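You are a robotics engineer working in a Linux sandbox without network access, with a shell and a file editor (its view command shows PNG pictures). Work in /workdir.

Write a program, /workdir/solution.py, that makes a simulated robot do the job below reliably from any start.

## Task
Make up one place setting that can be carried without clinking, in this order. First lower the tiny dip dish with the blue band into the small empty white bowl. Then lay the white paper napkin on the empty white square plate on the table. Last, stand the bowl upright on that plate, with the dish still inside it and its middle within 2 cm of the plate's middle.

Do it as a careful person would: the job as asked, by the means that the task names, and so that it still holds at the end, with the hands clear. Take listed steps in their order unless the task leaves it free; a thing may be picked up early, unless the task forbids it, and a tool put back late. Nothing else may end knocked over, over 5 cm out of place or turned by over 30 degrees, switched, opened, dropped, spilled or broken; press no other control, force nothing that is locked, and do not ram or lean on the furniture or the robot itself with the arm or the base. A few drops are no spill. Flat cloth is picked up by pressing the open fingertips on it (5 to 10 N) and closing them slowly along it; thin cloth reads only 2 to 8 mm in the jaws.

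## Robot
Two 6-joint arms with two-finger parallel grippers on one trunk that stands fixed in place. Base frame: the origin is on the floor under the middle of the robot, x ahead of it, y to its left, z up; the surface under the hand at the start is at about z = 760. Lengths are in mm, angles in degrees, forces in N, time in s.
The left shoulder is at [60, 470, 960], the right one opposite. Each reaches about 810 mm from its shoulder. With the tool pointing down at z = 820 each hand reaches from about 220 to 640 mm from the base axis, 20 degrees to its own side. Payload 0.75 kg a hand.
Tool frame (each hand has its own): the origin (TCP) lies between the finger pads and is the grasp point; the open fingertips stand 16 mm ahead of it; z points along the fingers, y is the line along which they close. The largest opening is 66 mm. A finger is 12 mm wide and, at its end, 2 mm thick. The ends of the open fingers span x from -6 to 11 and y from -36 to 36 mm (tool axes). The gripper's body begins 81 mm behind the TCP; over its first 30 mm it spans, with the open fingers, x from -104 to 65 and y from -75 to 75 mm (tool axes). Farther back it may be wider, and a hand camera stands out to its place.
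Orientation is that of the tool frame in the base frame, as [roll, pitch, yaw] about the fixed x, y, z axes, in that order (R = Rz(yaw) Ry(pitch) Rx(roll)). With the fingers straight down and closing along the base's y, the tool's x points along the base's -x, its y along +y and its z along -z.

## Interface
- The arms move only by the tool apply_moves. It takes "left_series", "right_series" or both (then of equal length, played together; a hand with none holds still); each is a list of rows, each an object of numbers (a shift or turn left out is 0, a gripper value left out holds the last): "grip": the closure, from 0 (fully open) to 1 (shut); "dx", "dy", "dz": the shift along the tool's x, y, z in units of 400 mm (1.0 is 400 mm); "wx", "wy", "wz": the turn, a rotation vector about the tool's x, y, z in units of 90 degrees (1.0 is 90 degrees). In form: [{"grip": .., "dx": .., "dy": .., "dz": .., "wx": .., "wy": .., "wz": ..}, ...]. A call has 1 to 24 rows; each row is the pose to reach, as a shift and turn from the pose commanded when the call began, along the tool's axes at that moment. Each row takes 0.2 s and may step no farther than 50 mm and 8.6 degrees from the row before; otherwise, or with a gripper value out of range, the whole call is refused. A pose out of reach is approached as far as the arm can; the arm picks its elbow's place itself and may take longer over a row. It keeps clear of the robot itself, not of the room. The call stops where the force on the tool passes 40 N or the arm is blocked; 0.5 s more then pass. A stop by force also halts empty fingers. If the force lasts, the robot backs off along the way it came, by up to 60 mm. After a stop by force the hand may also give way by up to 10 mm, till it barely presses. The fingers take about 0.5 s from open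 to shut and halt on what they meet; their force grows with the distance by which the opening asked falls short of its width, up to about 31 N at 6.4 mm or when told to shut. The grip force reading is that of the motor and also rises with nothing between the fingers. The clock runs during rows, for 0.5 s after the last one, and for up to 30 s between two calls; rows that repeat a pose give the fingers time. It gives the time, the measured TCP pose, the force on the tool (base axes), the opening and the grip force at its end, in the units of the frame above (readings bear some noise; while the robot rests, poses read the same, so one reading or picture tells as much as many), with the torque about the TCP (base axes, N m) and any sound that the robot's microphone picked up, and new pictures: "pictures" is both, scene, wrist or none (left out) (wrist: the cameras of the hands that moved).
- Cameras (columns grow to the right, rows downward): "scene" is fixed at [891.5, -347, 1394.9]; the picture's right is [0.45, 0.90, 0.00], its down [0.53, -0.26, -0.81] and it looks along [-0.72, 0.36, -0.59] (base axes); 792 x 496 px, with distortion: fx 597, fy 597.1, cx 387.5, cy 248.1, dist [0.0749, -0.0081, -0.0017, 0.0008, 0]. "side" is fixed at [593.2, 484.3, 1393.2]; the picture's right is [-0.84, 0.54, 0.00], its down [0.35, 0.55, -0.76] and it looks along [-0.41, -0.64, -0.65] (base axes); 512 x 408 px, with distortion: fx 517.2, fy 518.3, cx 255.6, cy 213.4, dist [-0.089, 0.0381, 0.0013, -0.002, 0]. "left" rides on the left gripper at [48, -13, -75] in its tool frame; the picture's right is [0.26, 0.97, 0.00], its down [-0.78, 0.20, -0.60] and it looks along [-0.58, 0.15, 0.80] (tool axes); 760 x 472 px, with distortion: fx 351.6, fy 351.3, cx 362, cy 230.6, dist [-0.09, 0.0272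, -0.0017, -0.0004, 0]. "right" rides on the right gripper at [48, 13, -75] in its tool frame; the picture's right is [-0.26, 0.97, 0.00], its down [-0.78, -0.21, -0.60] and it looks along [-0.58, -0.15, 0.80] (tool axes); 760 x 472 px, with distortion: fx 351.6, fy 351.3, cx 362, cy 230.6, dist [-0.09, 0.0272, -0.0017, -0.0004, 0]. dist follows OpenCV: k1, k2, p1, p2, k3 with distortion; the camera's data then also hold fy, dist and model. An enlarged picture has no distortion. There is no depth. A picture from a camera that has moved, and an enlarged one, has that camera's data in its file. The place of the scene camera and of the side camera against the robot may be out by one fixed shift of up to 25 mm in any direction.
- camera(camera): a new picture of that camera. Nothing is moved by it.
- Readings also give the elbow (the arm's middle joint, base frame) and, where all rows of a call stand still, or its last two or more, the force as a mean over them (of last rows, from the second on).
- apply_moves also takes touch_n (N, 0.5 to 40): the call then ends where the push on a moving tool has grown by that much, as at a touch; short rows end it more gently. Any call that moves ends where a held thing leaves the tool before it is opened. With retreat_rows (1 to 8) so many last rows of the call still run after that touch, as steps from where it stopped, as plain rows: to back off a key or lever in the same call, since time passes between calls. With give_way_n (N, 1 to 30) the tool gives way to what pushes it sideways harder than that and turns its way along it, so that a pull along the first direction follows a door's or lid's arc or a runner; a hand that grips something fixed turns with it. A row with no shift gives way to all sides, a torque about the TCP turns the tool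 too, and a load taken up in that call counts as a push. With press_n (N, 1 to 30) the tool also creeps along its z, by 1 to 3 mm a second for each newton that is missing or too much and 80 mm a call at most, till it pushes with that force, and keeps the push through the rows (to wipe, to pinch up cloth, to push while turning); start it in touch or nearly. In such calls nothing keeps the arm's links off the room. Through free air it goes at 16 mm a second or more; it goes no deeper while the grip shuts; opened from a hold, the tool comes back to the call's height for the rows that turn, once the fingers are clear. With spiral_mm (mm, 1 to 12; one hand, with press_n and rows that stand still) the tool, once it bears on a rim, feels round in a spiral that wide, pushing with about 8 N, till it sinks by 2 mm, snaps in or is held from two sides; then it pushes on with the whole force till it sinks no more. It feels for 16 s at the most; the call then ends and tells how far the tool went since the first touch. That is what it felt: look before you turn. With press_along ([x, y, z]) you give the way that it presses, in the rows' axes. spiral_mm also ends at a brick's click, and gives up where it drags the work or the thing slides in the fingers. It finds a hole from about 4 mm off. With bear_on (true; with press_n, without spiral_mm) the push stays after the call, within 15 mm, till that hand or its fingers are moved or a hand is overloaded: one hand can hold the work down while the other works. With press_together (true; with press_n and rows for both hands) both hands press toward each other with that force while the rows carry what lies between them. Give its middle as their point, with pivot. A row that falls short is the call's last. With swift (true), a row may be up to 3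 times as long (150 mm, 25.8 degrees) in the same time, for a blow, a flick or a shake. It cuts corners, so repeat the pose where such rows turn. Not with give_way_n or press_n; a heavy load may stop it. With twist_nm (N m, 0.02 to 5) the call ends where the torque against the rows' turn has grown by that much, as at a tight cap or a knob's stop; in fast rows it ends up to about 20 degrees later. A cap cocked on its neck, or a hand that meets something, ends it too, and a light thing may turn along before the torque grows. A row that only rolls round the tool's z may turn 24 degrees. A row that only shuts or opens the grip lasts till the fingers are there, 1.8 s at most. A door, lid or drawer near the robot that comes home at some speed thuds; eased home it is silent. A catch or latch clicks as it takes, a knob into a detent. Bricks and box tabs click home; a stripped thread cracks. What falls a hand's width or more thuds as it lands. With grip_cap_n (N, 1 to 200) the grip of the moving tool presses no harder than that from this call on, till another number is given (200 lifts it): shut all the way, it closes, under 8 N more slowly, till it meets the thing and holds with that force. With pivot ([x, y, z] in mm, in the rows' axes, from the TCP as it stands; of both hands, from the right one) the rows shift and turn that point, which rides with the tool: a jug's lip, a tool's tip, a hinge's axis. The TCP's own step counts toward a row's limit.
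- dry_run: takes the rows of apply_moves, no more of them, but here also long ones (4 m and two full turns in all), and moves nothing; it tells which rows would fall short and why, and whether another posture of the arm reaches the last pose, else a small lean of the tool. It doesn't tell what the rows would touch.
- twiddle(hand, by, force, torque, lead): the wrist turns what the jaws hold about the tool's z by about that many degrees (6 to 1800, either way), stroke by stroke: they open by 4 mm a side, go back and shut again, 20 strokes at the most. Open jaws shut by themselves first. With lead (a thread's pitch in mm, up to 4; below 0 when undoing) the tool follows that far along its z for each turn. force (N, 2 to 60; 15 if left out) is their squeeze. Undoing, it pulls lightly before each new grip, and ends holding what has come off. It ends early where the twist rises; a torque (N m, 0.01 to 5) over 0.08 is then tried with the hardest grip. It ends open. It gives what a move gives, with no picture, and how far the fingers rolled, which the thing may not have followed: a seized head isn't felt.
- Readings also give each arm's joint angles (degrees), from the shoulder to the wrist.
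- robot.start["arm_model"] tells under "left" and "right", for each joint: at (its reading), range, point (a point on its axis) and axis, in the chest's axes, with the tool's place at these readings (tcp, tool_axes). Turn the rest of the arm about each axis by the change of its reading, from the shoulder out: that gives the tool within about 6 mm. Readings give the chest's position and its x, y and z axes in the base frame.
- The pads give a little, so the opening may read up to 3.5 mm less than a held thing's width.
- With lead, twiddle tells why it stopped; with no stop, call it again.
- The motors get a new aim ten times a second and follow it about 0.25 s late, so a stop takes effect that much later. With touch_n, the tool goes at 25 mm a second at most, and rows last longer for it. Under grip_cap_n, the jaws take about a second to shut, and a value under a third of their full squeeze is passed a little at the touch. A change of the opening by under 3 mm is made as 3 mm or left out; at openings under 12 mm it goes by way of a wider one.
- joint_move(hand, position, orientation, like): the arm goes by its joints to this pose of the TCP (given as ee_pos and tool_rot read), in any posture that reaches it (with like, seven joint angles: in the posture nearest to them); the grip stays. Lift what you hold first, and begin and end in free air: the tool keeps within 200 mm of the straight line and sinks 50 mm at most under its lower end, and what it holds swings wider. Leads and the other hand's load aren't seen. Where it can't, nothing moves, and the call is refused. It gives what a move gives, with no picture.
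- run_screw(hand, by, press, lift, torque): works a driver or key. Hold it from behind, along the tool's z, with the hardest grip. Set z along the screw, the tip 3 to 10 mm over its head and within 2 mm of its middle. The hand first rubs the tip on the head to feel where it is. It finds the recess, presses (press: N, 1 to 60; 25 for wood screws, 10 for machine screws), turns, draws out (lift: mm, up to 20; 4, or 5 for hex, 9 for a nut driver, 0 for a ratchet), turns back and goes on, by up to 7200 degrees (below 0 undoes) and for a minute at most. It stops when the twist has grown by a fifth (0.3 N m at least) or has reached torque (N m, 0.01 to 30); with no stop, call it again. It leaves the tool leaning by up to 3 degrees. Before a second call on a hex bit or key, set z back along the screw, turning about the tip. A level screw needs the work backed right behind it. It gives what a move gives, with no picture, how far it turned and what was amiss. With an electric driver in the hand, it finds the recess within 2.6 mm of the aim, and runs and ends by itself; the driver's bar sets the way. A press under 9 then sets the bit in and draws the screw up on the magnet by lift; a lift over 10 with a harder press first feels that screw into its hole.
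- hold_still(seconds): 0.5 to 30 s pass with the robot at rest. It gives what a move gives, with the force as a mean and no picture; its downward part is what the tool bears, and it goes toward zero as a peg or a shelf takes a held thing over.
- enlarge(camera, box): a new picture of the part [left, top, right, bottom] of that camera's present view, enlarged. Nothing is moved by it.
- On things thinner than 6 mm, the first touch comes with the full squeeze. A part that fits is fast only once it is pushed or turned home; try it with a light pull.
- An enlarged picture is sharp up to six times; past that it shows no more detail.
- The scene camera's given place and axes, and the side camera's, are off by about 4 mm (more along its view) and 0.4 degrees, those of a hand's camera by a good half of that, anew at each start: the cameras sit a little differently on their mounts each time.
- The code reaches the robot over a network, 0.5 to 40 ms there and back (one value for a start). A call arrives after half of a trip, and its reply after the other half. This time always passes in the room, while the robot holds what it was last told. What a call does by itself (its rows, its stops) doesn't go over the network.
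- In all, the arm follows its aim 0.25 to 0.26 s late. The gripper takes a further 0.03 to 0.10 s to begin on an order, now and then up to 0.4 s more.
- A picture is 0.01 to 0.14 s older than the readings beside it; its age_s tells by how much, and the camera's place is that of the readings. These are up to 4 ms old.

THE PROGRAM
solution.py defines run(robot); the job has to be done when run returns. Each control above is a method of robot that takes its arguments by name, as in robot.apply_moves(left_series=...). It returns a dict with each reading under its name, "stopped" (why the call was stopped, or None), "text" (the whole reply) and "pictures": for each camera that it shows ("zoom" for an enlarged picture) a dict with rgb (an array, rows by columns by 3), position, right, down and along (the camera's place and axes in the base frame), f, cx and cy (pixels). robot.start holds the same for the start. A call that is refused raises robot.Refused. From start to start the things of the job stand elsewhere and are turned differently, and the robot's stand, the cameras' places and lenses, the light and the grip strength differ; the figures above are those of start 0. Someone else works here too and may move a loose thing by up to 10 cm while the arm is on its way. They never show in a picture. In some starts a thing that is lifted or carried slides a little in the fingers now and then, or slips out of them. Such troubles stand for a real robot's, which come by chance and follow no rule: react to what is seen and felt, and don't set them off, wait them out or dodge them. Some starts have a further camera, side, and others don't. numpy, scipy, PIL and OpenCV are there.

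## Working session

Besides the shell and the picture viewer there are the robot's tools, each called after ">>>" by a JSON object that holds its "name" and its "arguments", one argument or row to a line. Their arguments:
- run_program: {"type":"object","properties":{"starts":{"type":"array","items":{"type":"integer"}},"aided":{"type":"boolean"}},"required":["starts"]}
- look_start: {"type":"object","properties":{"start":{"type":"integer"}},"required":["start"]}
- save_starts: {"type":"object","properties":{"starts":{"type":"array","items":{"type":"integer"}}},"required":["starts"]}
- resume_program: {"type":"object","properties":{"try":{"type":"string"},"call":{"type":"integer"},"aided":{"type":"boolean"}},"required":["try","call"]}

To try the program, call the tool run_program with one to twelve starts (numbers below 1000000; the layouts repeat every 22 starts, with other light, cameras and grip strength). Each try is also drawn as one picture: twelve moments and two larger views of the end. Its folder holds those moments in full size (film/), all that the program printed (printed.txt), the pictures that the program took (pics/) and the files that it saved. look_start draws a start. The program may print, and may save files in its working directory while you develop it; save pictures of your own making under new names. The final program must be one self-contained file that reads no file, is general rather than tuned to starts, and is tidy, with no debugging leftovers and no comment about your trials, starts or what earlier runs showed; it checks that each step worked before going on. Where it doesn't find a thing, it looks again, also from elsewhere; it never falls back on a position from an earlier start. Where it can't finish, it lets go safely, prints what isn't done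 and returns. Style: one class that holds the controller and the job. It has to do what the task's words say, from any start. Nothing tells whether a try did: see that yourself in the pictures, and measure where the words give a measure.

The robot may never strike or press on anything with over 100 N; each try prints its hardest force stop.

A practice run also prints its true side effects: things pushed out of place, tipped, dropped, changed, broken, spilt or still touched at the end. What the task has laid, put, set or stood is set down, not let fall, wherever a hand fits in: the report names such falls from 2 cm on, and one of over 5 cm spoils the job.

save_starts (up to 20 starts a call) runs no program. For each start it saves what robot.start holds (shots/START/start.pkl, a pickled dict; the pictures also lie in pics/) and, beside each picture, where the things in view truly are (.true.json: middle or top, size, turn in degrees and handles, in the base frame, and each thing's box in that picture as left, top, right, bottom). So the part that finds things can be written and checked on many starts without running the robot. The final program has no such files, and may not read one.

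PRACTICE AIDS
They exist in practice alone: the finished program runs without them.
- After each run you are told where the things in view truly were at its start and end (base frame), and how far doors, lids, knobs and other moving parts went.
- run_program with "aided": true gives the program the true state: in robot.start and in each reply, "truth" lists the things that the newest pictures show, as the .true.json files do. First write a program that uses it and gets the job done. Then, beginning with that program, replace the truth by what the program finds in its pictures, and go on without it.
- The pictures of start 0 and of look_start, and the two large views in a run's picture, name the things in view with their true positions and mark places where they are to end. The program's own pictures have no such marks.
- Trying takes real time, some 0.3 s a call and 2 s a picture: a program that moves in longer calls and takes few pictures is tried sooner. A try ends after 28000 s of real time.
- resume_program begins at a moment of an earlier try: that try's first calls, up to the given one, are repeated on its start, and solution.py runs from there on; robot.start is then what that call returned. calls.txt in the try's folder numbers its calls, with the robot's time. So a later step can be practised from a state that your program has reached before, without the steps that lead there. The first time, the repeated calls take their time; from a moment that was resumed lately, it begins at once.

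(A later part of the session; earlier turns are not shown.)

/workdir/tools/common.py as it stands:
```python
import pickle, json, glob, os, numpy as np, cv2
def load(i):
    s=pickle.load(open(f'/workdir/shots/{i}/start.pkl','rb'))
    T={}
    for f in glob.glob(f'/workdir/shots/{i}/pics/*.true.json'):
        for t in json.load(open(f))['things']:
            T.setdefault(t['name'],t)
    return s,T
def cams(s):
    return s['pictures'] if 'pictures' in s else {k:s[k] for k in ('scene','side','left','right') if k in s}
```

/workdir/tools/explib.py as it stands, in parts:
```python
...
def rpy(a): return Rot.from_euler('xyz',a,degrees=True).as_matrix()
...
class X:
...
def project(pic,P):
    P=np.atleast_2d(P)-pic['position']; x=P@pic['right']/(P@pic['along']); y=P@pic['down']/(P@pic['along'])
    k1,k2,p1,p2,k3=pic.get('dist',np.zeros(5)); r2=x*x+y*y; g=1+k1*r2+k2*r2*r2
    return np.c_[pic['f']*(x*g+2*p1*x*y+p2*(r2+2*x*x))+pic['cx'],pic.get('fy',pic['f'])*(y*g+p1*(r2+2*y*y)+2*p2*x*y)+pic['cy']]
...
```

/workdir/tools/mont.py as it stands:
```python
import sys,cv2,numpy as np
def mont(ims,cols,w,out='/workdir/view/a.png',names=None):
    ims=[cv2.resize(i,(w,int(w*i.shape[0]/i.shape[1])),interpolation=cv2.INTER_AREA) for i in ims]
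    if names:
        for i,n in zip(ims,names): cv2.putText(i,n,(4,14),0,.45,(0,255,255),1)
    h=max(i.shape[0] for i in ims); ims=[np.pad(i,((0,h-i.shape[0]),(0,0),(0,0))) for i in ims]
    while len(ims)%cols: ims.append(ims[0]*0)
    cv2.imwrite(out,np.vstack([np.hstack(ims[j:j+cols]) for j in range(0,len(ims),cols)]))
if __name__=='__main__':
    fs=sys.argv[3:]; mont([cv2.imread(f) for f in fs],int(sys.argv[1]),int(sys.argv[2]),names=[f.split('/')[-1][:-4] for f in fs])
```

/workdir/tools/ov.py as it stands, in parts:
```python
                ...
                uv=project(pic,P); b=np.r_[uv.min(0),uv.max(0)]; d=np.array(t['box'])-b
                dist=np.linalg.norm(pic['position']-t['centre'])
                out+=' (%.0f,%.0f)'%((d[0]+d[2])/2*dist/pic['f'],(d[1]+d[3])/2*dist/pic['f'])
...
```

View /workdir/view/a.png

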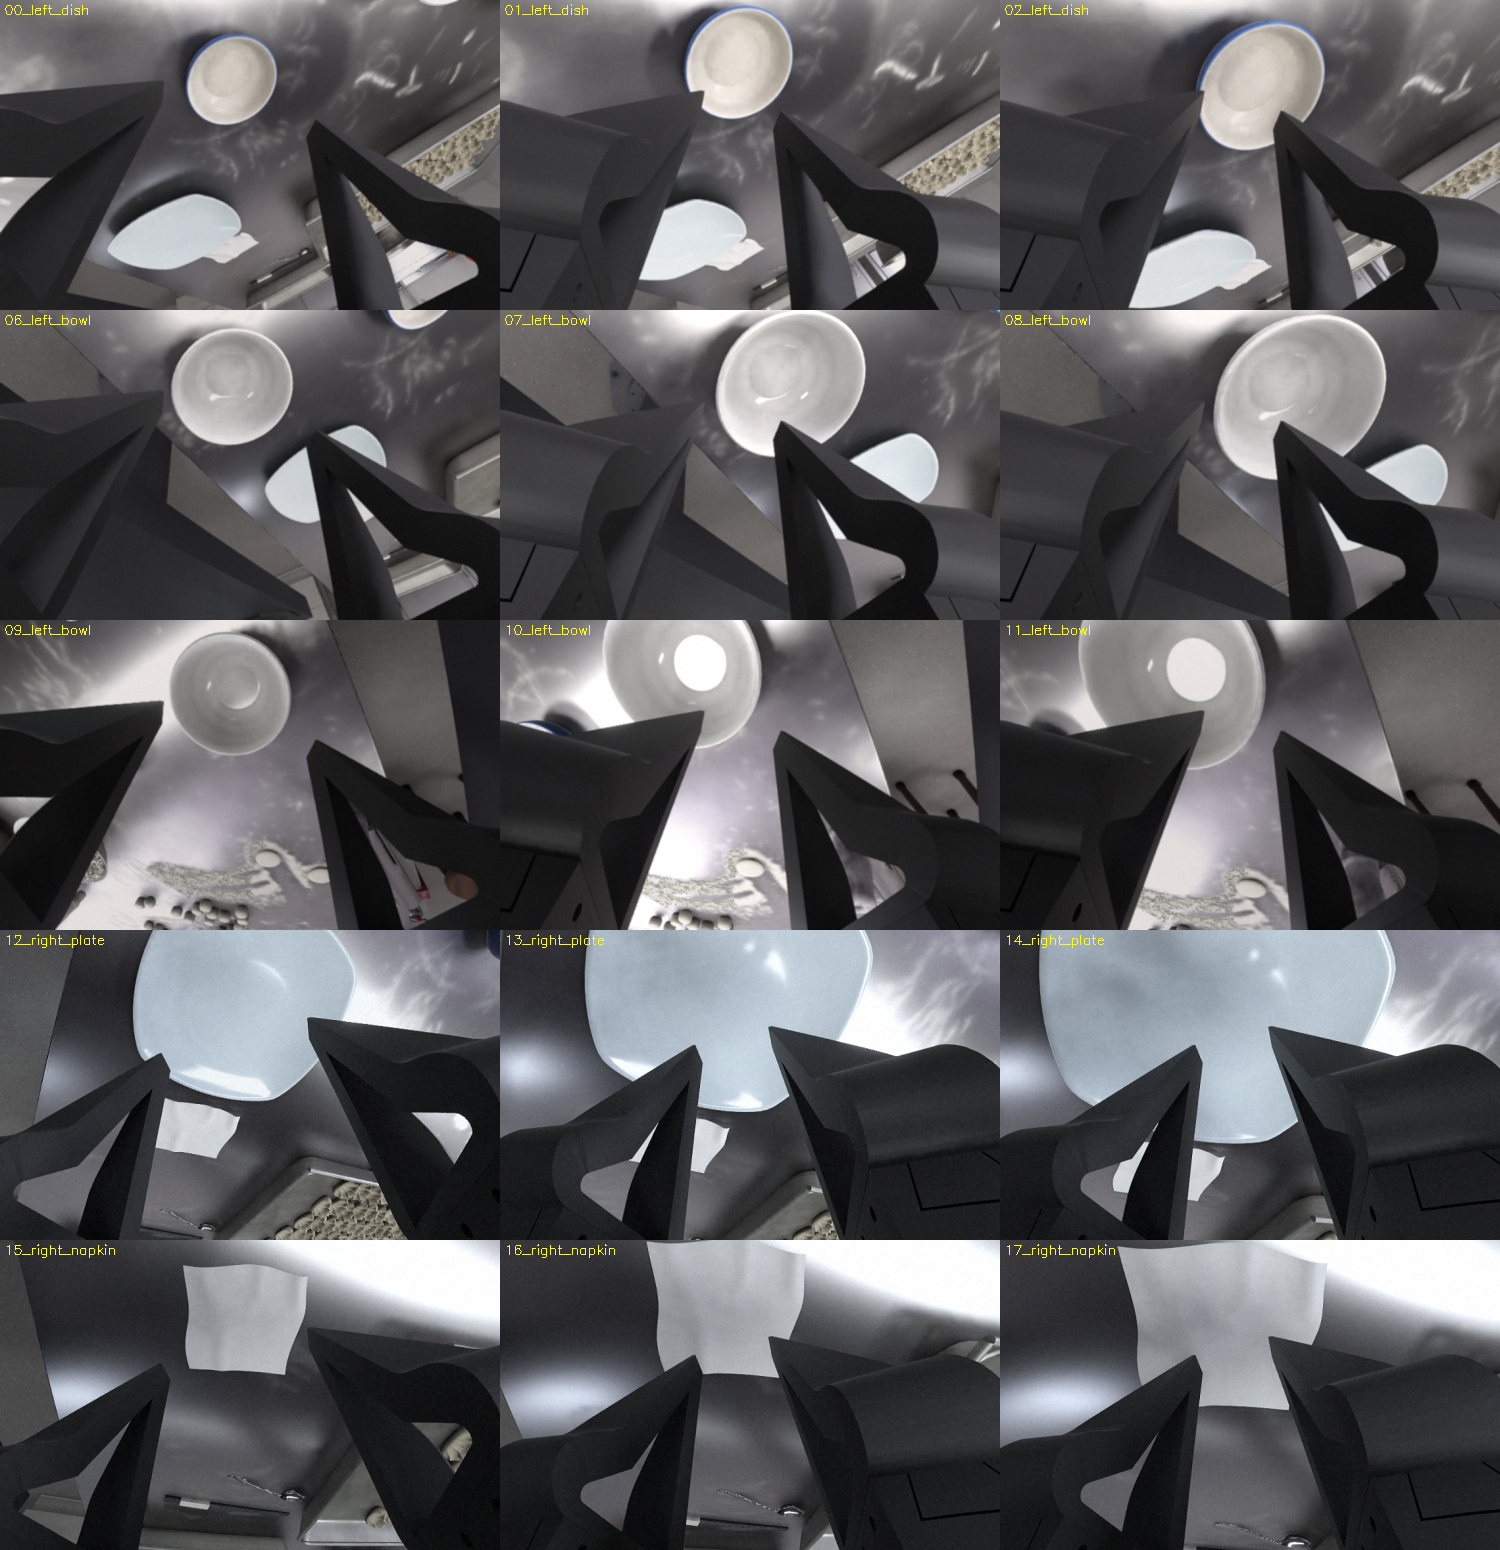

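```bash
cd /workdir/tools; cat > /tmp/pl.py <<'E'
import sys; sys.path.insert(0,'/workdir/tools')
from common import *
from explib import project
from scipy.optimize import least_squares
np.set_printoptions(precision=2,suppress=True)
def top(pic,c,z,yaw,half,step):
    g=np.arange(-half,half+1e-6,step); X,Y=np.meshgrid(g,g); a=np.radians(yaw)
    P=np.c_[c[0]+X.ravel()*np.cos(a)-Y.ravel()*np.sin(a),c[1]+X.ravel()*np.sin(a)+Y.ravel()*np.cos(a),np.full(X.size,z)]
    uv=project(pic,P).astype(np.float32).reshape(*X.shape,2)
    return cv2.remap(pic['rgb'],uv[...,0],uv[...,1],cv2.INTER_CUBIC)
for name,z in(('plate at the table edge',780),('paper napkin',761)):
  for i in (0,1,3,5,7,8,11,12,13,14):
    s,T=load(i); t=T[name]; pic=cams(s)['scene']
    im=top(pic,t['centre'],z,t.get('yaw',11),150,.5); g=cv2.GaussianBlur(im[...,1],(0,0),1)
    th=g[290:310,290:310].mean()*.72
    n,lab=cv2.connectedComponents(cv2.morphologyEx((g>th).astype(np.uint8),cv2.MORPH_OPEN,np.ones((3,3))))
    c=max(cv2.findContours((lab==lab[300,300]).astype(np.uint8),cv2.RETR_EXTERNAL,cv2.CHAIN_APPROX_NONE)[0],key=len)[:,0]*.5-150
    if z==780:
        def res(p):
            d=c-p[:2]; a=np.arctan2(d[:,1],d[:,0])-p[2]; return np.hypot(*d.T)-p[3]*(1+p[4]*np.cos(4*a)+p[5]*np.cos(8*a)+p[6]*np.cos(12*a)+p[7]*np.cos(16*a))
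        f=least_squares(res,[*c.mean(0),0,100,-.07,0,0,0],loss='soft_l1'); print(i,f.x[:2],np.degrees(f.x[2]).round(1),f.x[3].round(1),f.x[4:]*100,np.std(f.fun).round(2))
    else: print(i,cv2.minAreaRect(c.astype(np.float32))[1],np.sqrt(cv2.contourArea(c.astype(np.float32))))
E
python3 /tmp/pl.py; python3 -c "
from common import *
print(set(tuple(map(tuple,np.array(load(i)[1]['paper napkin']['own_corners'])-load(i)[1]['paper napkin']['centre'])) for i in range(40)).__len__())"
```

```text
0 [ -9.8  -13.49] -0.1 98.1 [-5.1   1.21 -0.43  0.22] 0.24
1 [-20.86 -12.76] -0.3 99.1 [-5.07  1.2  -0.43  0.21] 0.33
3 [ 0.52 16.65] -0.6 99.3 [-5.08  1.14 -0.46  0.23] 0.27
5 [11.97 -0.11] 0.6 100.3 [-5.11  1.17 -0.43  0.2 ] 0.38
7 [11.52 -8.47] 0.0 97.4 [-5.13  1.19 -0.47  0.21] 0.28
8 [-4.39 -0.89] -0.1 98.1 [-5.11  1.17 -0.44  0.17] 0.28
11 [-9.23 23.47] 0.7 99.0 [-5.08  1.18 -0.44  0.25] 0.38
12 [ 6.31 11.47] 0.3 98.1 [-5.06  1.2  -0.42  0.21] 0.27
13 [ 6.42 -3.58] 0.1 98.1 [-5.1   1.19 -0.45  0.22] 0.24
14 [ 13.22 -18.22] -0.3 99.2 [-5.06  1.15 -0.43  0.2 ] 0.27
0 (98.5, 105.5) 95.23457880412975
1 (222.5, 259.0) 202.50462957670868
3 (99.84869384765625, 105.8570556640625) 98.20386957752734
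5 (196.5, 192.0) 169.83263820597028
7 (97.5, 103.5) 96.0937042682818
8 (98.0, 105.0) 96.99806699104884
11 (106.48999786376953, 99.53092193603516) 98.13447406492787
12 (98.33369445800781, 104.82279205322266) 96.81490071264857
13 (203.0, 274.5) 202.38515261747835
14 (100.65547943115234, 105.6390609741211) 98.53045214551692
1
```

```bash
cd /workdir; mkdir -p src; cat > src/vision.py <<'E'
import cv2
import numpy as np
from scipy.spatial.transform import Rotation

TABLE = 760.0
UP = np.array([0.0, 0.0, 1.0])

# Height of each thing's rim over its foot, and its largest radius.
HEIGHT = {"dish": 30.0, "bowl": 57.0, "plate": 20.0, "napkin": 1.5}
RADIUS = {"dish": 42.5, "bowl": 54.0, "plate": 106.0, "napkin": 68.0}
# Circles that show as edges: radius, depth under the rim, colour rule.
RINGS = {"dish": ((40.3, 0.0, -1), (42.3, 1.5, 1)),
         "bowl": ((53.6, 0.3, 0), (50.6, 0.3, 0))}
NAPKIN_HALF = 48.5


def turn(vector):
    """Rotation matrix of a rotation vector in degrees."""
    return Rotation.from_rotvec(vector, degrees=True).as_matrix()


def turn_vector(matrix):
    return Rotation.from_matrix(matrix).as_rotvec(degrees=True)


def unit(vector):
    return vector / (np.linalg.norm(vector, axis=-1, keepdims=True) + 1e-12)


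def project(cam, points):
    """Pixels of points in the base frame; far outside for those not ahead."""
    rel = np.atleast_2d(points) - cam["position"]
    depth = np.maximum(rel @ cam["along"], 1e-3)
    x, y = rel @ cam["right"] / depth, rel @ cam["down"] / depth
    k1, k2, p1, p2 = cam.get("dist", np.zeros(5))[:4]
    r2 = np.minimum(x * x + y * y, 2.0)
    gain = 1 + k1 * r2 + k2 * r2 * r2
    u = x * gain + 2 * p1 * x * y + p2 * (r2 + 2 * x * x)
    v = y * gain + 2 * p2 * x * y + p1 * (r2 + 2 * y * y)
    pixels = np.c_[cam["f"] * u + cam["cx"], cam.get("fy", cam["f"]) * v + cam["cy"]]
    return np.clip(pixels, -2e4, 2e4)


def rays(cam, pixels):
    """Directions in the base frame of the sight lines through pixels."""
    matrix = np.array([[cam["f"], 0, cam["cx"]], [0, cam.get("fy", cam["f"]), cam["cy"]], [0, 0, 1]])
    flat = cv2.undistortPoints(np.asarray(pixels, float).reshape(-1, 1, 2), matrix,
                               np.asarray(cam.get("dist", np.zeros(5)), float))[:, 0]
    return cam["along"] + flat[:, :1] * cam["right"] + flat[:, 1:] * cam["down"]


def onto_level(cam, pixels, z):
    way = rays(cam, pixels)
    return cam["position"] + way * ((z - cam["position"][2]) / np.minimum(way[:, 2:], -1e-3))


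def sample(image, pixels):
    pixels = pixels.astype(np.float32)
    return cv2.remap(image, pixels[..., 0], pixels[..., 1], cv2.INTER_LINEAR, borderMode=cv2.BORDER_REPLICATE)


def prepare(cam, hidden=()):
    """Adds to a picture its gradients, noise level and the mask of usable pixels."""
    cam = dict(cam)
    image = cv2.GaussianBlur(cam["rgb"].astype(np.float32), (0, 0), 0.9)
    cam["smooth"] = image
    cam["gx"] = cv2.Scharr(image, -1, 1, 0) / 32
    cam["gy"] = cv2.Scharr(image, -1, 0, 1) / 32
    cam["floor"] = 0.8 + 1.8 * float(np.median(np.hypot(cam["gx"].mean(2), cam["gy"].mean(2))))
    free = np.zeros(image.shape[:2], np.uint8)
    free[3:-3, 3:-3] = 1
    for solid in hidden:
        cv2.fillConvexPoly(free, cv2.convexHull(project(cam, solid).astype(np.int32)), 0)
    cam["free"] = free
    return cam


def usable(cam, pixels):
    rows, cols = cam["free"].shape
    u, v = np.round(pixels).astype(int).T
    return cam["free"][np.clip(v, 0, rows - 1), np.clip(u, 0, cols - 1)] > 0


def outline(kind, count):
    """Points of a thing's edges about its rim's middle, their outward normals and colour rules."""
    angle = (np.arange(count) + 0.5) * 2 * np.pi / count
    out = np.c_[np.cos(angle), np.sin(angle), np.zeros(count)]
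    if kind in RINGS:
        rings = RINGS[kind]
        return (np.vstack([out * r - UP * depth for r, depth, _ in rings]), np.tile(out, (len(rings), 1)),
                np.repeat([rule for _, _, rule in rings], count))
    if kind == "plate":
        waves = np.cos(np.outer(angle, [4, 8, 12, 16])) @ [-0.051, 0.012, -0.0044, 0.002]
        points = out * (98.7 * (1 + waves))[:, None]
        return points, unit(np.cross(np.roll(points, -1, 0) - np.roll(points, 1, 0), UP)), np.zeros(count, int)
    side = np.round(angle / (np.pi / 2)) * np.pi / 2
    normals = np.c_[np.cos(side), np.sin(side), np.zeros(count)]
    points = NAPKIN_HALF * (normals + np.cross(UP, normals) * ((angle - side) / (np.pi / 4))[:, None])
    return points, normals, np.zeros(count, int)


def edge_points(cam):
    """Sharp edges of a picture: pixels, unit normals and weights."""
    if "edges" not in cam:
        gx, gy = cam["gx"], cam["gy"]
        xx, yy, xy = (gx * gx).mean(2), (gy * gy).mean(2), (gx * gy).mean(2)
        size = np.sqrt(xx + yy)
        broad = np.hypot(cv2.GaussianBlur(gx.mean(2), (0, 0), 3), cv2.GaussianBlur(gy.mean(2), (0, 0), 3))
        sharp = size - broad
        v, u = np.nonzero((sharp > 0.5 * cam["floor"]) & (cam["free"] > 0))
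        angle = 0.5 * np.arctan2(2 * xy[v, u], xx[v, u] - yy[v, u])
        pixels, normals = np.c_[u, v].astype(float), np.c_[np.cos(angle), np.sin(angle)]
        ahead, behind = (size[tuple(np.round(pixels + sign * normals).astype(int).T[::-1])] for sign in (1, -1))
        keep = (size[v, u] >= ahead) & (size[v, u] >= behind)
        strength = sharp[v, u][keep] ** 2
        cam["edges"] = pixels[keep], normals[keep], strength / (strength + cam["floor"] ** 2)
    return cam["edges"]


def candidates(cam, kind, guess, reach, scales=(1.0,), most=4):
    """Likely rim middles and turns within reach of a guess, by votes of the edges seen from above."""
    cell = 2.0
    blur = {"dish": 1.0, "bowl": 1.1, "plate": 1.5, "napkin": 1.7}[kind]
    pad = int(RADIUS[kind] * max(scales) / cell) + 3
    half = int(reach / cell) + pad
    pixels, normals, weights = edge_points(cam)
    here = onto_level(cam, pixels, guess[2])
    step = (onto_level(cam, pixels + normals[:, ::-1] * [-1, 1], guess[2]) - here)[:, :2] / cell
    index = np.round((here[:, :2] - guess[:2]) / cell).astype(int) + half
    length = np.linalg.norm(step, axis=1)
    keep = ((index >= 0) & (index <= 2 * half)).all(1) & (length < 4)
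    angle = 2 * np.arctan2(step[keep, 0], -step[keep, 1])
    field = np.zeros((2 * half + 1, 2 * half + 1, 2), np.float32)
    np.add.at(field, (index[keep, 1], index[keep, 0]),
              np.c_[np.cos(angle), np.sin(angle)] * (weights * length)[keep, None])
    field = cv2.GaussianBlur(field, (0, 0), blur) * blur * 2.5
    field /= np.maximum(1.0, np.linalg.norm(field, axis=2, keepdims=True))
    points, outward, _ = outline(kind, 120)
    best = np.full((2 * (half - pad) + 1,) * 2, -1.0, np.float32)
    choice = np.zeros(best.shape + (2,))
    for scale in scales:
        for yaw in (0,) if kind in RINGS else range(0, 90, 6):
            spin = turn(UP * yaw)
            at = np.round(points @ spin.T * scale / cell).astype(int) + pad
            angle = 2 * (np.arctan2(outward[:, 1], outward[:, 0]) + np.radians(yaw))
            template = np.zeros((2 * pad + 1, 2 * pad + 1, 2), np.float32)
            np.add.at(template, (at[:, 1], at[:, 0]), np.c_[np.cos(angle), np.sin(angle)] / len(points))
            votes = cv2.matchTemplate(field, template, cv2.TM_CCORR)
            choice[votes > best] = scale, yaw
            best = np.maximum(best, votes)
    found = []
    for _ in range(most):
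        row, col = np.unravel_index(np.argmax(best), best.shape)
        if best[row, col] < 0.08:
            break
        scale, yaw = choice[row, col]
        middle = guess + cell * np.array([col - half + pad, row - half + pad, 0])
        found.append((cam["position"] + (middle - cam["position"]) / scale, turn(UP * yaw)))
        cv2.circle(best, (int(col), int(row)), 5, -1.0, -1)
    return found


def edge_offsets(cam, pixels, normals, rules, span):
    """For each model point, how far along its normal the best edge lies, and how clear that is."""
    steps = np.linspace(-2 * span - 1, 2 * span + 1, 33)
    line = pixels[:, None] + normals[:, None] * steps[:, None]
    gx, gy = sample(cam["gx"], line), sample(cam["gy"], line)
    nx, ny = normals[:, :1, None], normals[:, 1:, None]
    across, along = gx * nx + gy * ny, gy * nx - gx * ny
    strength = np.sqrt((across ** 2).mean(2)) - 2 * np.sqrt((along ** 2).mean(2))
    # Into the blue band red falls most, and out of it blue gains least.
    tint = (across[..., 0] - across[..., 2]) * rules[:, None]
    red = across[..., 0] * rules[:, None]
    strength = np.where(rules[:, None] == 0, strength, np.minimum(strength, np.maximum(red, tint)))
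    strength = np.maximum(strength, 0)
    peak = np.zeros(strength.shape, bool)
    peak[:, 1:-1] = (strength[:, 1:-1] >= strength[:, :-2]) & (strength[:, 1:-1] > strength[:, 2:])
    merit = peak * np.sqrt(strength / (strength + 3 * cam["floor"])) * np.exp(-0.5 * (steps / span) ** 2)
    pick = np.clip(merit.argmax(1), 1, len(steps) - 2)
    low, top, high = (strength[np.arange(len(pick)), pick + k] for k in (-1, 0, 1))
    shift = np.clip(0.5 * (high - low) / np.maximum(2 * top - low - high, 1e-6), -0.5, 0.5)
    clear = (merit.max(1) > 0) * top ** 2 / (top ** 2 + cam["floor"] ** 2)
    return steps[pick] + shift * (steps[1] - steps[0]), clear


def fit(cam, kind, middle, axes, slack, tilt_slack, span=3.0):
    """Fits a thing's outline to a picture. slack (mm) and tilt_slack (degrees) bound the trust in the guess."""
    points, outward, rules = outline(kind, 96)
    tangents = np.cross(UP, outward)
    per_mm = cam["f"] / np.linalg.norm(middle - cam["position"])
    rough = max(0.7, per_mm * (2.5 if kind == "napkin" else 0.5))
    trust = 1 / np.r_[np.broadcast_to(slack, 3), tilt_slack, tilt_slack, 1e-3 if kind in RINGS else 20]

    def frame(state):
        return turn([state[3], state[4], 0]) @ axes @ turn(UP * state[5])

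    def seen_at(state, local=points):
        return project(cam, middle + state[:3] + local @ frame(state).T)

    state = np.zeros(6)
    for width in np.maximum(span * per_mm * np.array([1, 1, 0.7, 0.5, 0.35, 0.25, 0.2, 0.2]), 1.3 * rough):
        pixels = seen_at(state)
        normals = unit(seen_at(state, points + tangents) - pixels)[:, ::-1] * [-1, 1]
        normals *= np.sign(((seen_at(state, points + outward) - pixels) * normals).sum(1))[:, None]
        shown = usable(cam, pixels)
        offsets, clear = edge_offsets(cam, pixels, normals, rules, width)
        jacobian = np.stack([((seen_at(state + 0.1 * e) - pixels) * normals).sum(1) / 0.1 for e in np.eye(6)], 1)
        change = np.zeros(6)
        for _ in range(3):
            miss = offsets - jacobian @ change
            weight = shown * clear / (1 + (miss / (0.6 * width)) ** 2) / (3 * rough) ** 2
            normal = jacobian.T @ (jacobian * weight[:, None]) + np.diag(trust ** 2)
            change = np.linalg.solve(normal, jacobian.T @ (weight * offsets) - trust ** 2 * state)
        state = state + change
    hits = shown * clear * np.exp(-0.5 * ((offsets - jacobian @ change) / rough) ** 2)
    return {"kind": kind, "middle": middle + state[:3], "axes": frame(state), "shown": shown.mean(),
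            "score": hits.sum() / max(shown.sum(), 0.45 * len(shown)),
            "spread": np.sqrt(np.diag(np.linalg.inv(normal))), "pixels": pixels, "hits": hits}


def blueness(cam, thing):
    """How much bluer the outer edge of a round thing is than its inside, in its bluer third."""
    angle = np.linspace(0, 2 * np.pi, 48, endpoint=False)
    out = np.c_[np.cos(angle), np.sin(angle), 0 * angle] @ thing["axes"].T
    radius = RADIUS[thing["kind"]]
    pixels = np.stack([project(cam, thing["middle"] + out * (radius + d)) for d in (-12, -2, -1, 0, 1, 2.5)], 1)
    colours = sample(cam["smooth"], pixels)
    tint = (colours[..., 2] - colours[..., 0]) / (colours[..., 2] + colours[..., 0] + 20)
    gain = (tint[:, 1:].max(1) - tint[:, 0])[usable(cam, pixels[:, 2])]
    return float(np.percentile(gain, 80)) if len(gain) else 0.0
E
cat > tools/t_fixed.py <<'E'
import sys,time; sys.path.insert(0,'/workdir/src')
from common import *
from vision import *
np.set_printoptions(precision=1,suppress=True,linewidth=200)
NM={'dish':'dip dish','bowl':'small bowl','plate':'plate at the table edge','napkin':'paper napkin'}
if __name__=='__main__':
  t0=time.time(); stats={k:[] for k in NM}
  for i in range(40):
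    s,T=load(i)
    for cn in('scene','side'):
        cam=prepare(cams(s)[cn])
        for k in NM:
            z=TABLE+HEIGHT[k]
            fs=[fit(cam,k,m,A,[30,30,12],.7) for m,A in candidates(cam,k,np.array([450,-100,z]),650,(.98,1.02))]
            fs.sort(key=lambda f:-f['score']); c=np.array(T[NM[k]]['centre'][:2])
            lv=lambda f: onto_level(cam,project(cam,f['middle']),z)[0,:2]
            good=[f for f in fs if np.linalg.norm(lv(f)-c)<50]; bad=[f for f in fs if np.linalg.norm(lv(f)-c)>=50]
            g=good[0]['score'] if good else 0; b=bad[0]['score'] if bad else 0
            stats[k].append((g,b,blueness(cam,good[0]) if good and k in RINGS else 0))
            if g<b+.12: print(i,cn,k,'good %.2f bad %.2f'%(g,b),lv(bad[0]) if bad else '')
  for k,v in stats.items(): print(k,np.percentile(v,[0,5,25,50,75,95,100],axis=0).T*100)
  print(time.time()-t0)
E
cd tools; python3 t_fixed.py
```

```text
4 side plate good 0.94 bad 0.93 [335.  465.2]
6 scene napkin good 0.00 bad 0.58 [217.5 331.1]
7 side napkin good 0.57 bad 0.47 [ 519.5 -735.9]
10 side napkin good 0.75 bad 0.82 [ 635.8 -272.8]
13 scene napkin good 0.66 bad 0.56 [ 507.8 -707.9]
13 side dish good 0.43 bad 0.34 [ 827.1 -417.3]
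13 side napkin good 0.56 bad 0.61 [ 601.3 -416.4]
15 scene napkin good 0.77 bad 0.73 [ 561.6 -344.2]
16 side plate good 0.74 bad 0.62 [795.5 185.4]
16 side napkin good 0.44 bad 0.46 [222.8 548.9]
17 scene napkin good 0.76 bad 0.75 [ 606.3 -348.9]
17 side plate good 0.00 bad 0.43 [752.4 109.6]
18 scene napkin good 0.41 bad 0.57 [ 577.4 -416.3]
19 side napkin good 0.62 bad 0.51 [327.6 364.9]
21 scene napkin good 0.65 bad 0.56 [205.4 320.3]
22 side napkin good 0.60 bad 0.68 [ 571.9 -377.8]
25 side napkin good 0.00 bad 0.54 [201.3 326.5]
26 scene plate good 0.94 bad 0.91 [329.9 471.1]
26 side plate good 0.84 bad 0.90 [330.3 454. ]
26 side napkin good 0.56 bad 0.61 [ 609.6 -642.7]
27 scene napkin good 0.72 bad 0.63 [ 659.3 -427.9]
29 scene napkin good 0.77 bad 0.71 [ 560.1 -380.4]
35 side plate good 0.44 bad 0.45 [722.8  -5.6]
35 side napkin good 0.00 bad 0.48 [ 150.6 -676.9]
37 scene bowl good 0.28 bad 0.27 [564.4  67.9]
37 scene napkin good 0.00 bad 0.70 [ 633.5 -374.4]
38 scene bowl good 0.51 bad 0.40 [780.5 150.4]
dish [[31.4 40.4 51.9 59.9 70.1 76.8 81.9]
 [14.1 15.1 17.  20.  23.3 28.3 36.1]
 [ 6.3  7.3 12.6 18.  22.  28.5 30.6]]
bowl [[28.1 48.8 55.4 59.1 62.2 66.5 70.4]
 [ 0.   0.   0.  22.7 33.1 37.9 42.2]
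 [ 0.1  0.4  0.9  1.3  2.1  3.4 10.7]]
plate [[ 0.  70.9 85.8 93.9 95.  96.1 96.4]
 [ 0.   0.   0.  29.6 42.6 53.  93.3]
 [ 0.   0.   0.   0.   0.   0.   0. ]]
napkin [[ 0.  39.1 72.3 75.6 77.6 80.4 81.2]
 [ 0.   0.  46.8 48.9 56.4 70.  81.6]
 [ 0.   0.   0.   0.   0.   0.   0. ]]
300.7282004356384
```

```bash
cd /workdir; cat >> src/vision.py <<'E'


def finger_solids(position, axes, opening):
    """Convex point sets, a little oversize, that hold the two fingers."""
    sections = ((18, -8, 9, 5), (-20, -19, 19, 18), (-42, -26, 29, 34), (-70, -34, 30, 60))
    return [np.array([[x, sign * (opening / 2 + y), z] for z, back, front, thick in sections
                      for x in (back, front) for y in (-2, thick)]) @ axes.T + position for sign in (1, -1)]
E
cat > tools/t_hand.py <<'E'
import sys,time; sys.path.insert(0,'/workdir/src')
from common import *
from vision import *
from explib import rpy
from mont import mont
np.set_printoptions(precision=1,suppress=True,linewidth=200)
NM={'dish':'dip dish','bowl':'small bowl','plate':'plate at the table edge','napkin':'paper napkin'}
def draw(cam,fs):
    im=cam['rgb'][:,:,::-1].copy(); im[cam['free']==0]//=2; im[cam['free']==0,0]+=60
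    for f in fs:
        for p,h in zip(f['pixels'],f['hits']): cv2.circle(im,(int(p[0]*8),int(p[1]*8)),10,(0,int(255*h),int(255*(1-h))),-1,cv2.LINE_AA,3)
    return im
if __name__=='__main__':
  ims=[];names=[]
  for fn in sorted(glob.glob('/workdir/runs/006_start[26]/[01]*.pkl'))+sorted(glob.glob('/workdir/runs/006_start[01]/0[012]*.pkl')):
    d=pickle.load(open(fn,'rb')); _,h,k=fn.split('/')[-1][:-4].split('_'); L=d['last']
    p,R=np.array(L[h+'_ee_pos']),rpy(L[h+'_tool_rot'])
    cam=prepare(d['pic'],finger_solids(p,R,L[h+'_grip_width']))
    c=np.r_[d['truth'][NM[k]]['centre'][:2],TABLE+HEIGHT[k]]
    fs=[fit(cam,k,m,A,20,4) for m,A in candidates(cam,k,c,45,(.88,.92,.96,1,1.04,1.08,1.12))]
    f=max(fs,key=lambda f:f['score']); n=f['axes'][:,2]; C=turn(np.degrees(np.cross(n,UP)))
    rel=C@(f['middle']-p)
    print(fn[18:-4].ljust(24),'%.2f %.2f'%(f['score'],f['shown']),'raw',f['middle']-c,'corr',turn_vector(C)[:2],'tcp err',c-rel-p,'spread',f['spread'][:5],np.array(L[h+'_joint angles'])[[0,1,3,4,5,6]].round())
    ims.append(draw(cam,[f])); names.append(fn[18:-4])
  sel=[1,2,8,10,13,17,19,26,29]
  mont([ims[i] for i in sel],3,520,names=[names[i] for i in sel])
E
cd tools; python3 t_hand.py
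```

```text
start2/00_left_dish      0.73 1.00 raw [0.6 0.7 5.8] corr [0.7 1.5] tcp err [ 2.3 -2.  -4.6] spread [0.3 0.5 0.9 0.9 0.9] [ 30.  28.  84.   1.  46. -94.]
start2/01_left_dish      0.76 0.89 raw [-0.4 -0.3  4.2] corr [1.3 1.7] tcp err [ 2.9 -1.7 -2.8] spread [0.4 0.4 1.  1.1 0.9] [ 33.  31.  84.  -0.  43. -90.]
start2/02_left_dish      0.76 0.74 raw [-1.2 -0.8  3.6] corr [1.  1.6] tcp err [ 2.5  0.1 -2.4] spread [0.4 0.4 0.6 1.  0.8] [ 33.  35.  85.  -0.  37. -90.]
start2/03_left_dish      0.63 1.00 raw [-1.3 -3.4  4.9] corr [2.2 0.3] tcp err [ 1.9 -0.5 -4.3] spread [0.5 0.2 1.1 1.1 1.1] [36. 29. 82. -2. 47. 94.]
start2/04_left_dish      0.65 0.82 raw [-0.9 -4.   3.4] corr [0.8 1.2] tcp err [ 2.7  2.7 -2.4] spread [0.3 0.3 0.9 1.3 1.3] [34. 31. 84. -0. 43. 90.]
start2/05_left_dish      0.71 0.65 raw [-2.9 -4.1  4.9] corr [0.1 0.4] tcp err [ 3.2  4.  -4.6] spread [0.4 0.4 0.8 1.1 1.2] [34. 35. 86. -0. 37. 90.]
start2/06_left_bowl      0.49 0.98 raw [2.8 4.1 6.9] corr [-0.3  1.9] tcp err [ 0.9 -3.5 -7.1] spread [0.3 0.3 1.  1.1 1.2] [ 42.   6. 106.   0.  57. -94.]
start2/07_left_bowl      0.60 0.76 raw [1.3 0.6 1.4] corr [0.5 0.8] tcp err [-0.2 -1.2 -0.6] spread [0.3 0.3 0.8 1.  1. ] [ 46.   7. 116.  -0.  49. -90.]
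start2/08_left_bowl      0.55 0.76 raw [ 0.9 -0.5  1.1] corr [1. 1.] tcp err [-0.2 -0.2  0.1] spread [0.3 0.3 0.7 0.9 0.9] [ 46.   9. 119.  -0.  41. -90.]
start2/09_left_bowl      0.55 0.99 raw [ 1.1 -2.8  2.8] corr [-1.  2.] tcp err [ 3.1  4.8 -1.8] spread [0.3 0.4 0.9 1.5 1.3] [ 50.   6. 106.  -1.  57.  94.]
start2/10_left_bowl      0.49 0.48 raw [-0.4 -2.3  2.8] corr [-0.6  0.5] tcp err [ 1.   3.1 -2.9] spread [0.7 1.  1.8 2.2 2.5] [ 47.   6. 116.  -1.  49.  91.]
start2/11_left_bowl      0.56 0.44 raw [-1.2 -3.5  2.5] corr [-0.4  0.3] tcp err [ 1.5  3.9 -2.6] spread [0.7 1.  1.7 1.9 2.2] [ 47.   9. 119.  -1.  41.  91.]
start2/12_right_plate    0.92 0.54 raw [-0.9 -4.5 -2.5] corr [ 0.5 -0.9] tcp err [-1.1  3.4  2.1] spread [0.8 1.6 1.1 1.7 1.3] [53. 31. 76. -0. 68. 93.]
start2/13_right_plate    0.70 0.34 raw [-1.5 -8.4 -4.9] corr [-0.1  0.1] tcp err [1.7 8.5 4.9] spread [1.6 2.5 1.  2.  1.6] [50. 36. 75. -0. 64. 90.]
start2/14_right_plate    0.65 0.31 raw [-0.2 -9.7 -3.8] corr [-0.3 -0.3] tcp err [-0.1 10.   3.7] spread [3.4 3.  1.4 1.6 2.6] [50. 39. 76. -0. 59. 90.]
start2/15_right_napkin   0.77 1.00 raw [-5.2 -1.   2.2] corr [-1.  -0.9] tcp err [ 3.3  3.1 -2.8] spread [1.5 1.8 4.4 3.2 3.6] [34. 22. 93.  1. 64. 92.]
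start2/16_right_napkin   0.83 0.46 raw [-4.8  3.4  7.7] corr [0.3 0.1] tcp err [ 4.9 -3.9 -7.7] spread [2.1 4.8 5.5 3.9 3.9] [31. 26. 94.  0. 58. 90.]
start2/17_right_napkin   0.69 0.62 raw [-4.8 -6.7 -5.4] corr [-0.1  0. ] tcp err [4.9 6.8 5.3] spread [2.9 2.1 4.5 3.4 3.7] [31. 31. 96.  0. 52. 90.]
start6/00_right_dish     0.71 1.00 raw [ 5.  -3.3 -4.1] corr [5.2 3.6] tcp err [ 2.5 -7.6  6.6] spread [0.4 0.3 1.  1.2 1.2] [38. 33. 74. -1. 51. 93.]
start6/01_right_dish     0.71 0.92 raw [ 1.4 -2.1 -7.6] corr [4.2 2.6] tcp err [ 3.  -5.   7.4] spread [0.3 0.3 0.9 1.4 1.4] [35. 36. 74.  0. 48. 90.]
start6/02_right_dish     0.69 0.69 raw [-1.4  3.7 -8.8] corr [3.5 2.3] tcp err [ 3.8 -7.2  8.4] spread [0.4 0.4 1.  1.4 1.5] [35. 40. 76.  0. 42. 90.]
start6/03_right_dish     0.73 1.00 raw [-1.7 -3.7 -9.1] corr [5.  2.6] tcp err [ 7.  -6.2  6. ] spread [0.3 0.6 1.1 0.9 0.8] [ 33.  35.  73.   1.  51. -93.]
start6/04_right_dish     0.78 0.88 raw [-1.1  0.8 -6.9] corr [4.9 2.9] tcp err [ 6.  -9.   5.8] spread [0.4 0.5 1.3 1.  0.9] [ 35.  36.  74.   0.  48. -90.]
start6/05_right_dish     0.65 0.73 raw [-4.5  8.  -9.5] corr [3.7 2.5] tcp err [  6.9 -11.7   8.5] spread [0.6 0.7 1.  1.1 0.9] [ 35.  40.  76.  -0.  42. -90.]
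start6/06_left_bowl      0.45 0.94 raw [-2.5  4.   8.8] corr [-1.9 -3.8] tcp err [-4.9 -0.3 -9.8] spread [0.4 0.4 1.1 1.1 1.2] [ 39.  18.  90.   1.  62. -93.]
start6/07_left_bowl      0.56 0.70 raw [-1.8  6.6  1.7] corr [ 1.7 -0.8] tcp err [ 0.9 -8.8 -1.4] spread [0.4 0.4 0.8 1.1 1.3] [ 42.  17. 102.   0.  53. -91.]
start6/08_left_bowl      0.57 0.62 raw [-2.   8.6  4.6] corr [ 0.7 -2.4] tcp err [ 0.3 -9.2 -5.8] spread [0.5 0.4 0.7 1.  1.2] [ 42.  19. 105.   0.  46. -90.]
start6/09_left_bowl      0.46 0.65 raw [0.3 3.1 6.6] corr [0.3 0.1] tcp err [ 0.  -3.8 -6.4] spread [1.1 1.  1.1 3.9 3.9] [  45.   15.   95.   -1.   60. -175.]
start6/10_left_bowl      0.49 0.49 raw [0.5 7.4 1.1] corr [ 0.6 -0.6] tcp err [-1.3 -8.4 -2. ] spread [0.6 0.8 3.8 3.7 3. ] [  50.   15.  101.   -3.   53. -169.]
start6/11_left_bowl      0.31 0.28 raw [0.2 7.6 1.2] corr [0.4 0.1] tcp err [-0.1 -7.9 -1.2] spread [0.8 1.3 4.1 3.7 2.9] [  51.   20.  102.   -4.   47. -168.]
start6/12_right_plate    0.81 0.54 raw [ 15.9 -11.   -2.3] corr [2.2 2.1] tcp err [-11.2   6.1   4.4] spread [1.1 1.9 1.7 2.3 1.4] [ 51.  12. 105.  -0.  57.  93.]
start6/13_right_plate    0.72 0.35 raw [ 12.6 -16.9  -7.8] corr [0.1 1.1] tcp err [-10.8  16.7   8. ] spread [2.9 3.8 1.1 2.8 2.5] [ 48.  18. 105.  -0.  51.  90.]
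start6/14_right_plate    0.62 0.30 raw [  9.2 -11.2  -6. ] corr [0.3 0.5] tcp err [-8.7 10.9  6.1] spread [4.  5.8 1.  3.2 2.5] [ 48.  22. 107.  -0.  45.  90.]
start6/15_right_napkin   0.81 0.95 raw [  5.3 -14.7   1. ] corr [ 0.4 -0.7] tcp err [-6.7 13.9 -0.9] spread [1.6 2.1 4.5 3.  3.5] [ 25.   8. 115.   0.  56.  94.]
start6/16_right_napkin   0.80 0.65 raw [  3.5 -10.6  -2.3] corr [-0.3 -0.1] tcp err [-3.7 11.   2.2] spread [1.9 2.  4.1 3.3 3.8] [ 22.  12. 117.   1.  50.  90.]
start6/17_right_napkin   0.90 0.50 raw [ 3.1 -3.6 -3.1] corr [0.2 0.2] tcp err [-3.   3.4  3.1] spread [2.2 2.3 3.4 3.3 3.7] [ 22.  18. 118.   1.  42.  90.]
start0/00_left_dish      0.72 1.00 raw [-3.1  4.1  3.3] corr [-1.   2.7] tcp err [ 8.4 -2.1 -3.6] spread [0.2 0.6 1.  0.9 0.8] [ 41.  34.  73.   1.  51. -93.]
start0/01_left_dish      0.75 0.86 raw [-1.9  1.1  2.4] corr [-0.4  2.7] tcp err [ 5.9 -0.6 -1.4] spread [0.4 0.5 1.1 1.1 0.9] [ 43.  37.  73.   0.  47. -90.]
start0/02_left_dish      0.62 0.60 raw [-6.8  0.8  9.4] corr [ 0.4 -0.1] tcp err [ 6.8 -1.1 -9.4] spread [1.5 3.5 3.4 1.4 1.7] [ 44.  40.  75.   0.  42. -90.]
start1/00_right_dish     0.73 1.00 raw [2.4 2.8 4.3] corr [0.2 1.9] tcp err [ 1.1 -3.1 -2.6] spread [0.4 0.3 0.9 1.1 1.1] [29. 46. 52. -0. 60. 93.]
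start1/01_right_dish     0.78 0.86 raw [1.7 0.8 3.7] corr [-1.4  0.6] tcp err [-0.9  1.2 -3. ] spread [0.4 0.3 0.9 1.2 1.2] [27. 48. 53.  0. 57. 90.]
start1/02_right_dish     0.74 0.68 raw [0.7 0.5 3.1] corr [-1.1  1.2] tcp err [ 0.1  0.2 -2.1] spread [0.4 0.3 0.7 1.2 1.3] [27. 51. 55.  0. 51. 90.]
```

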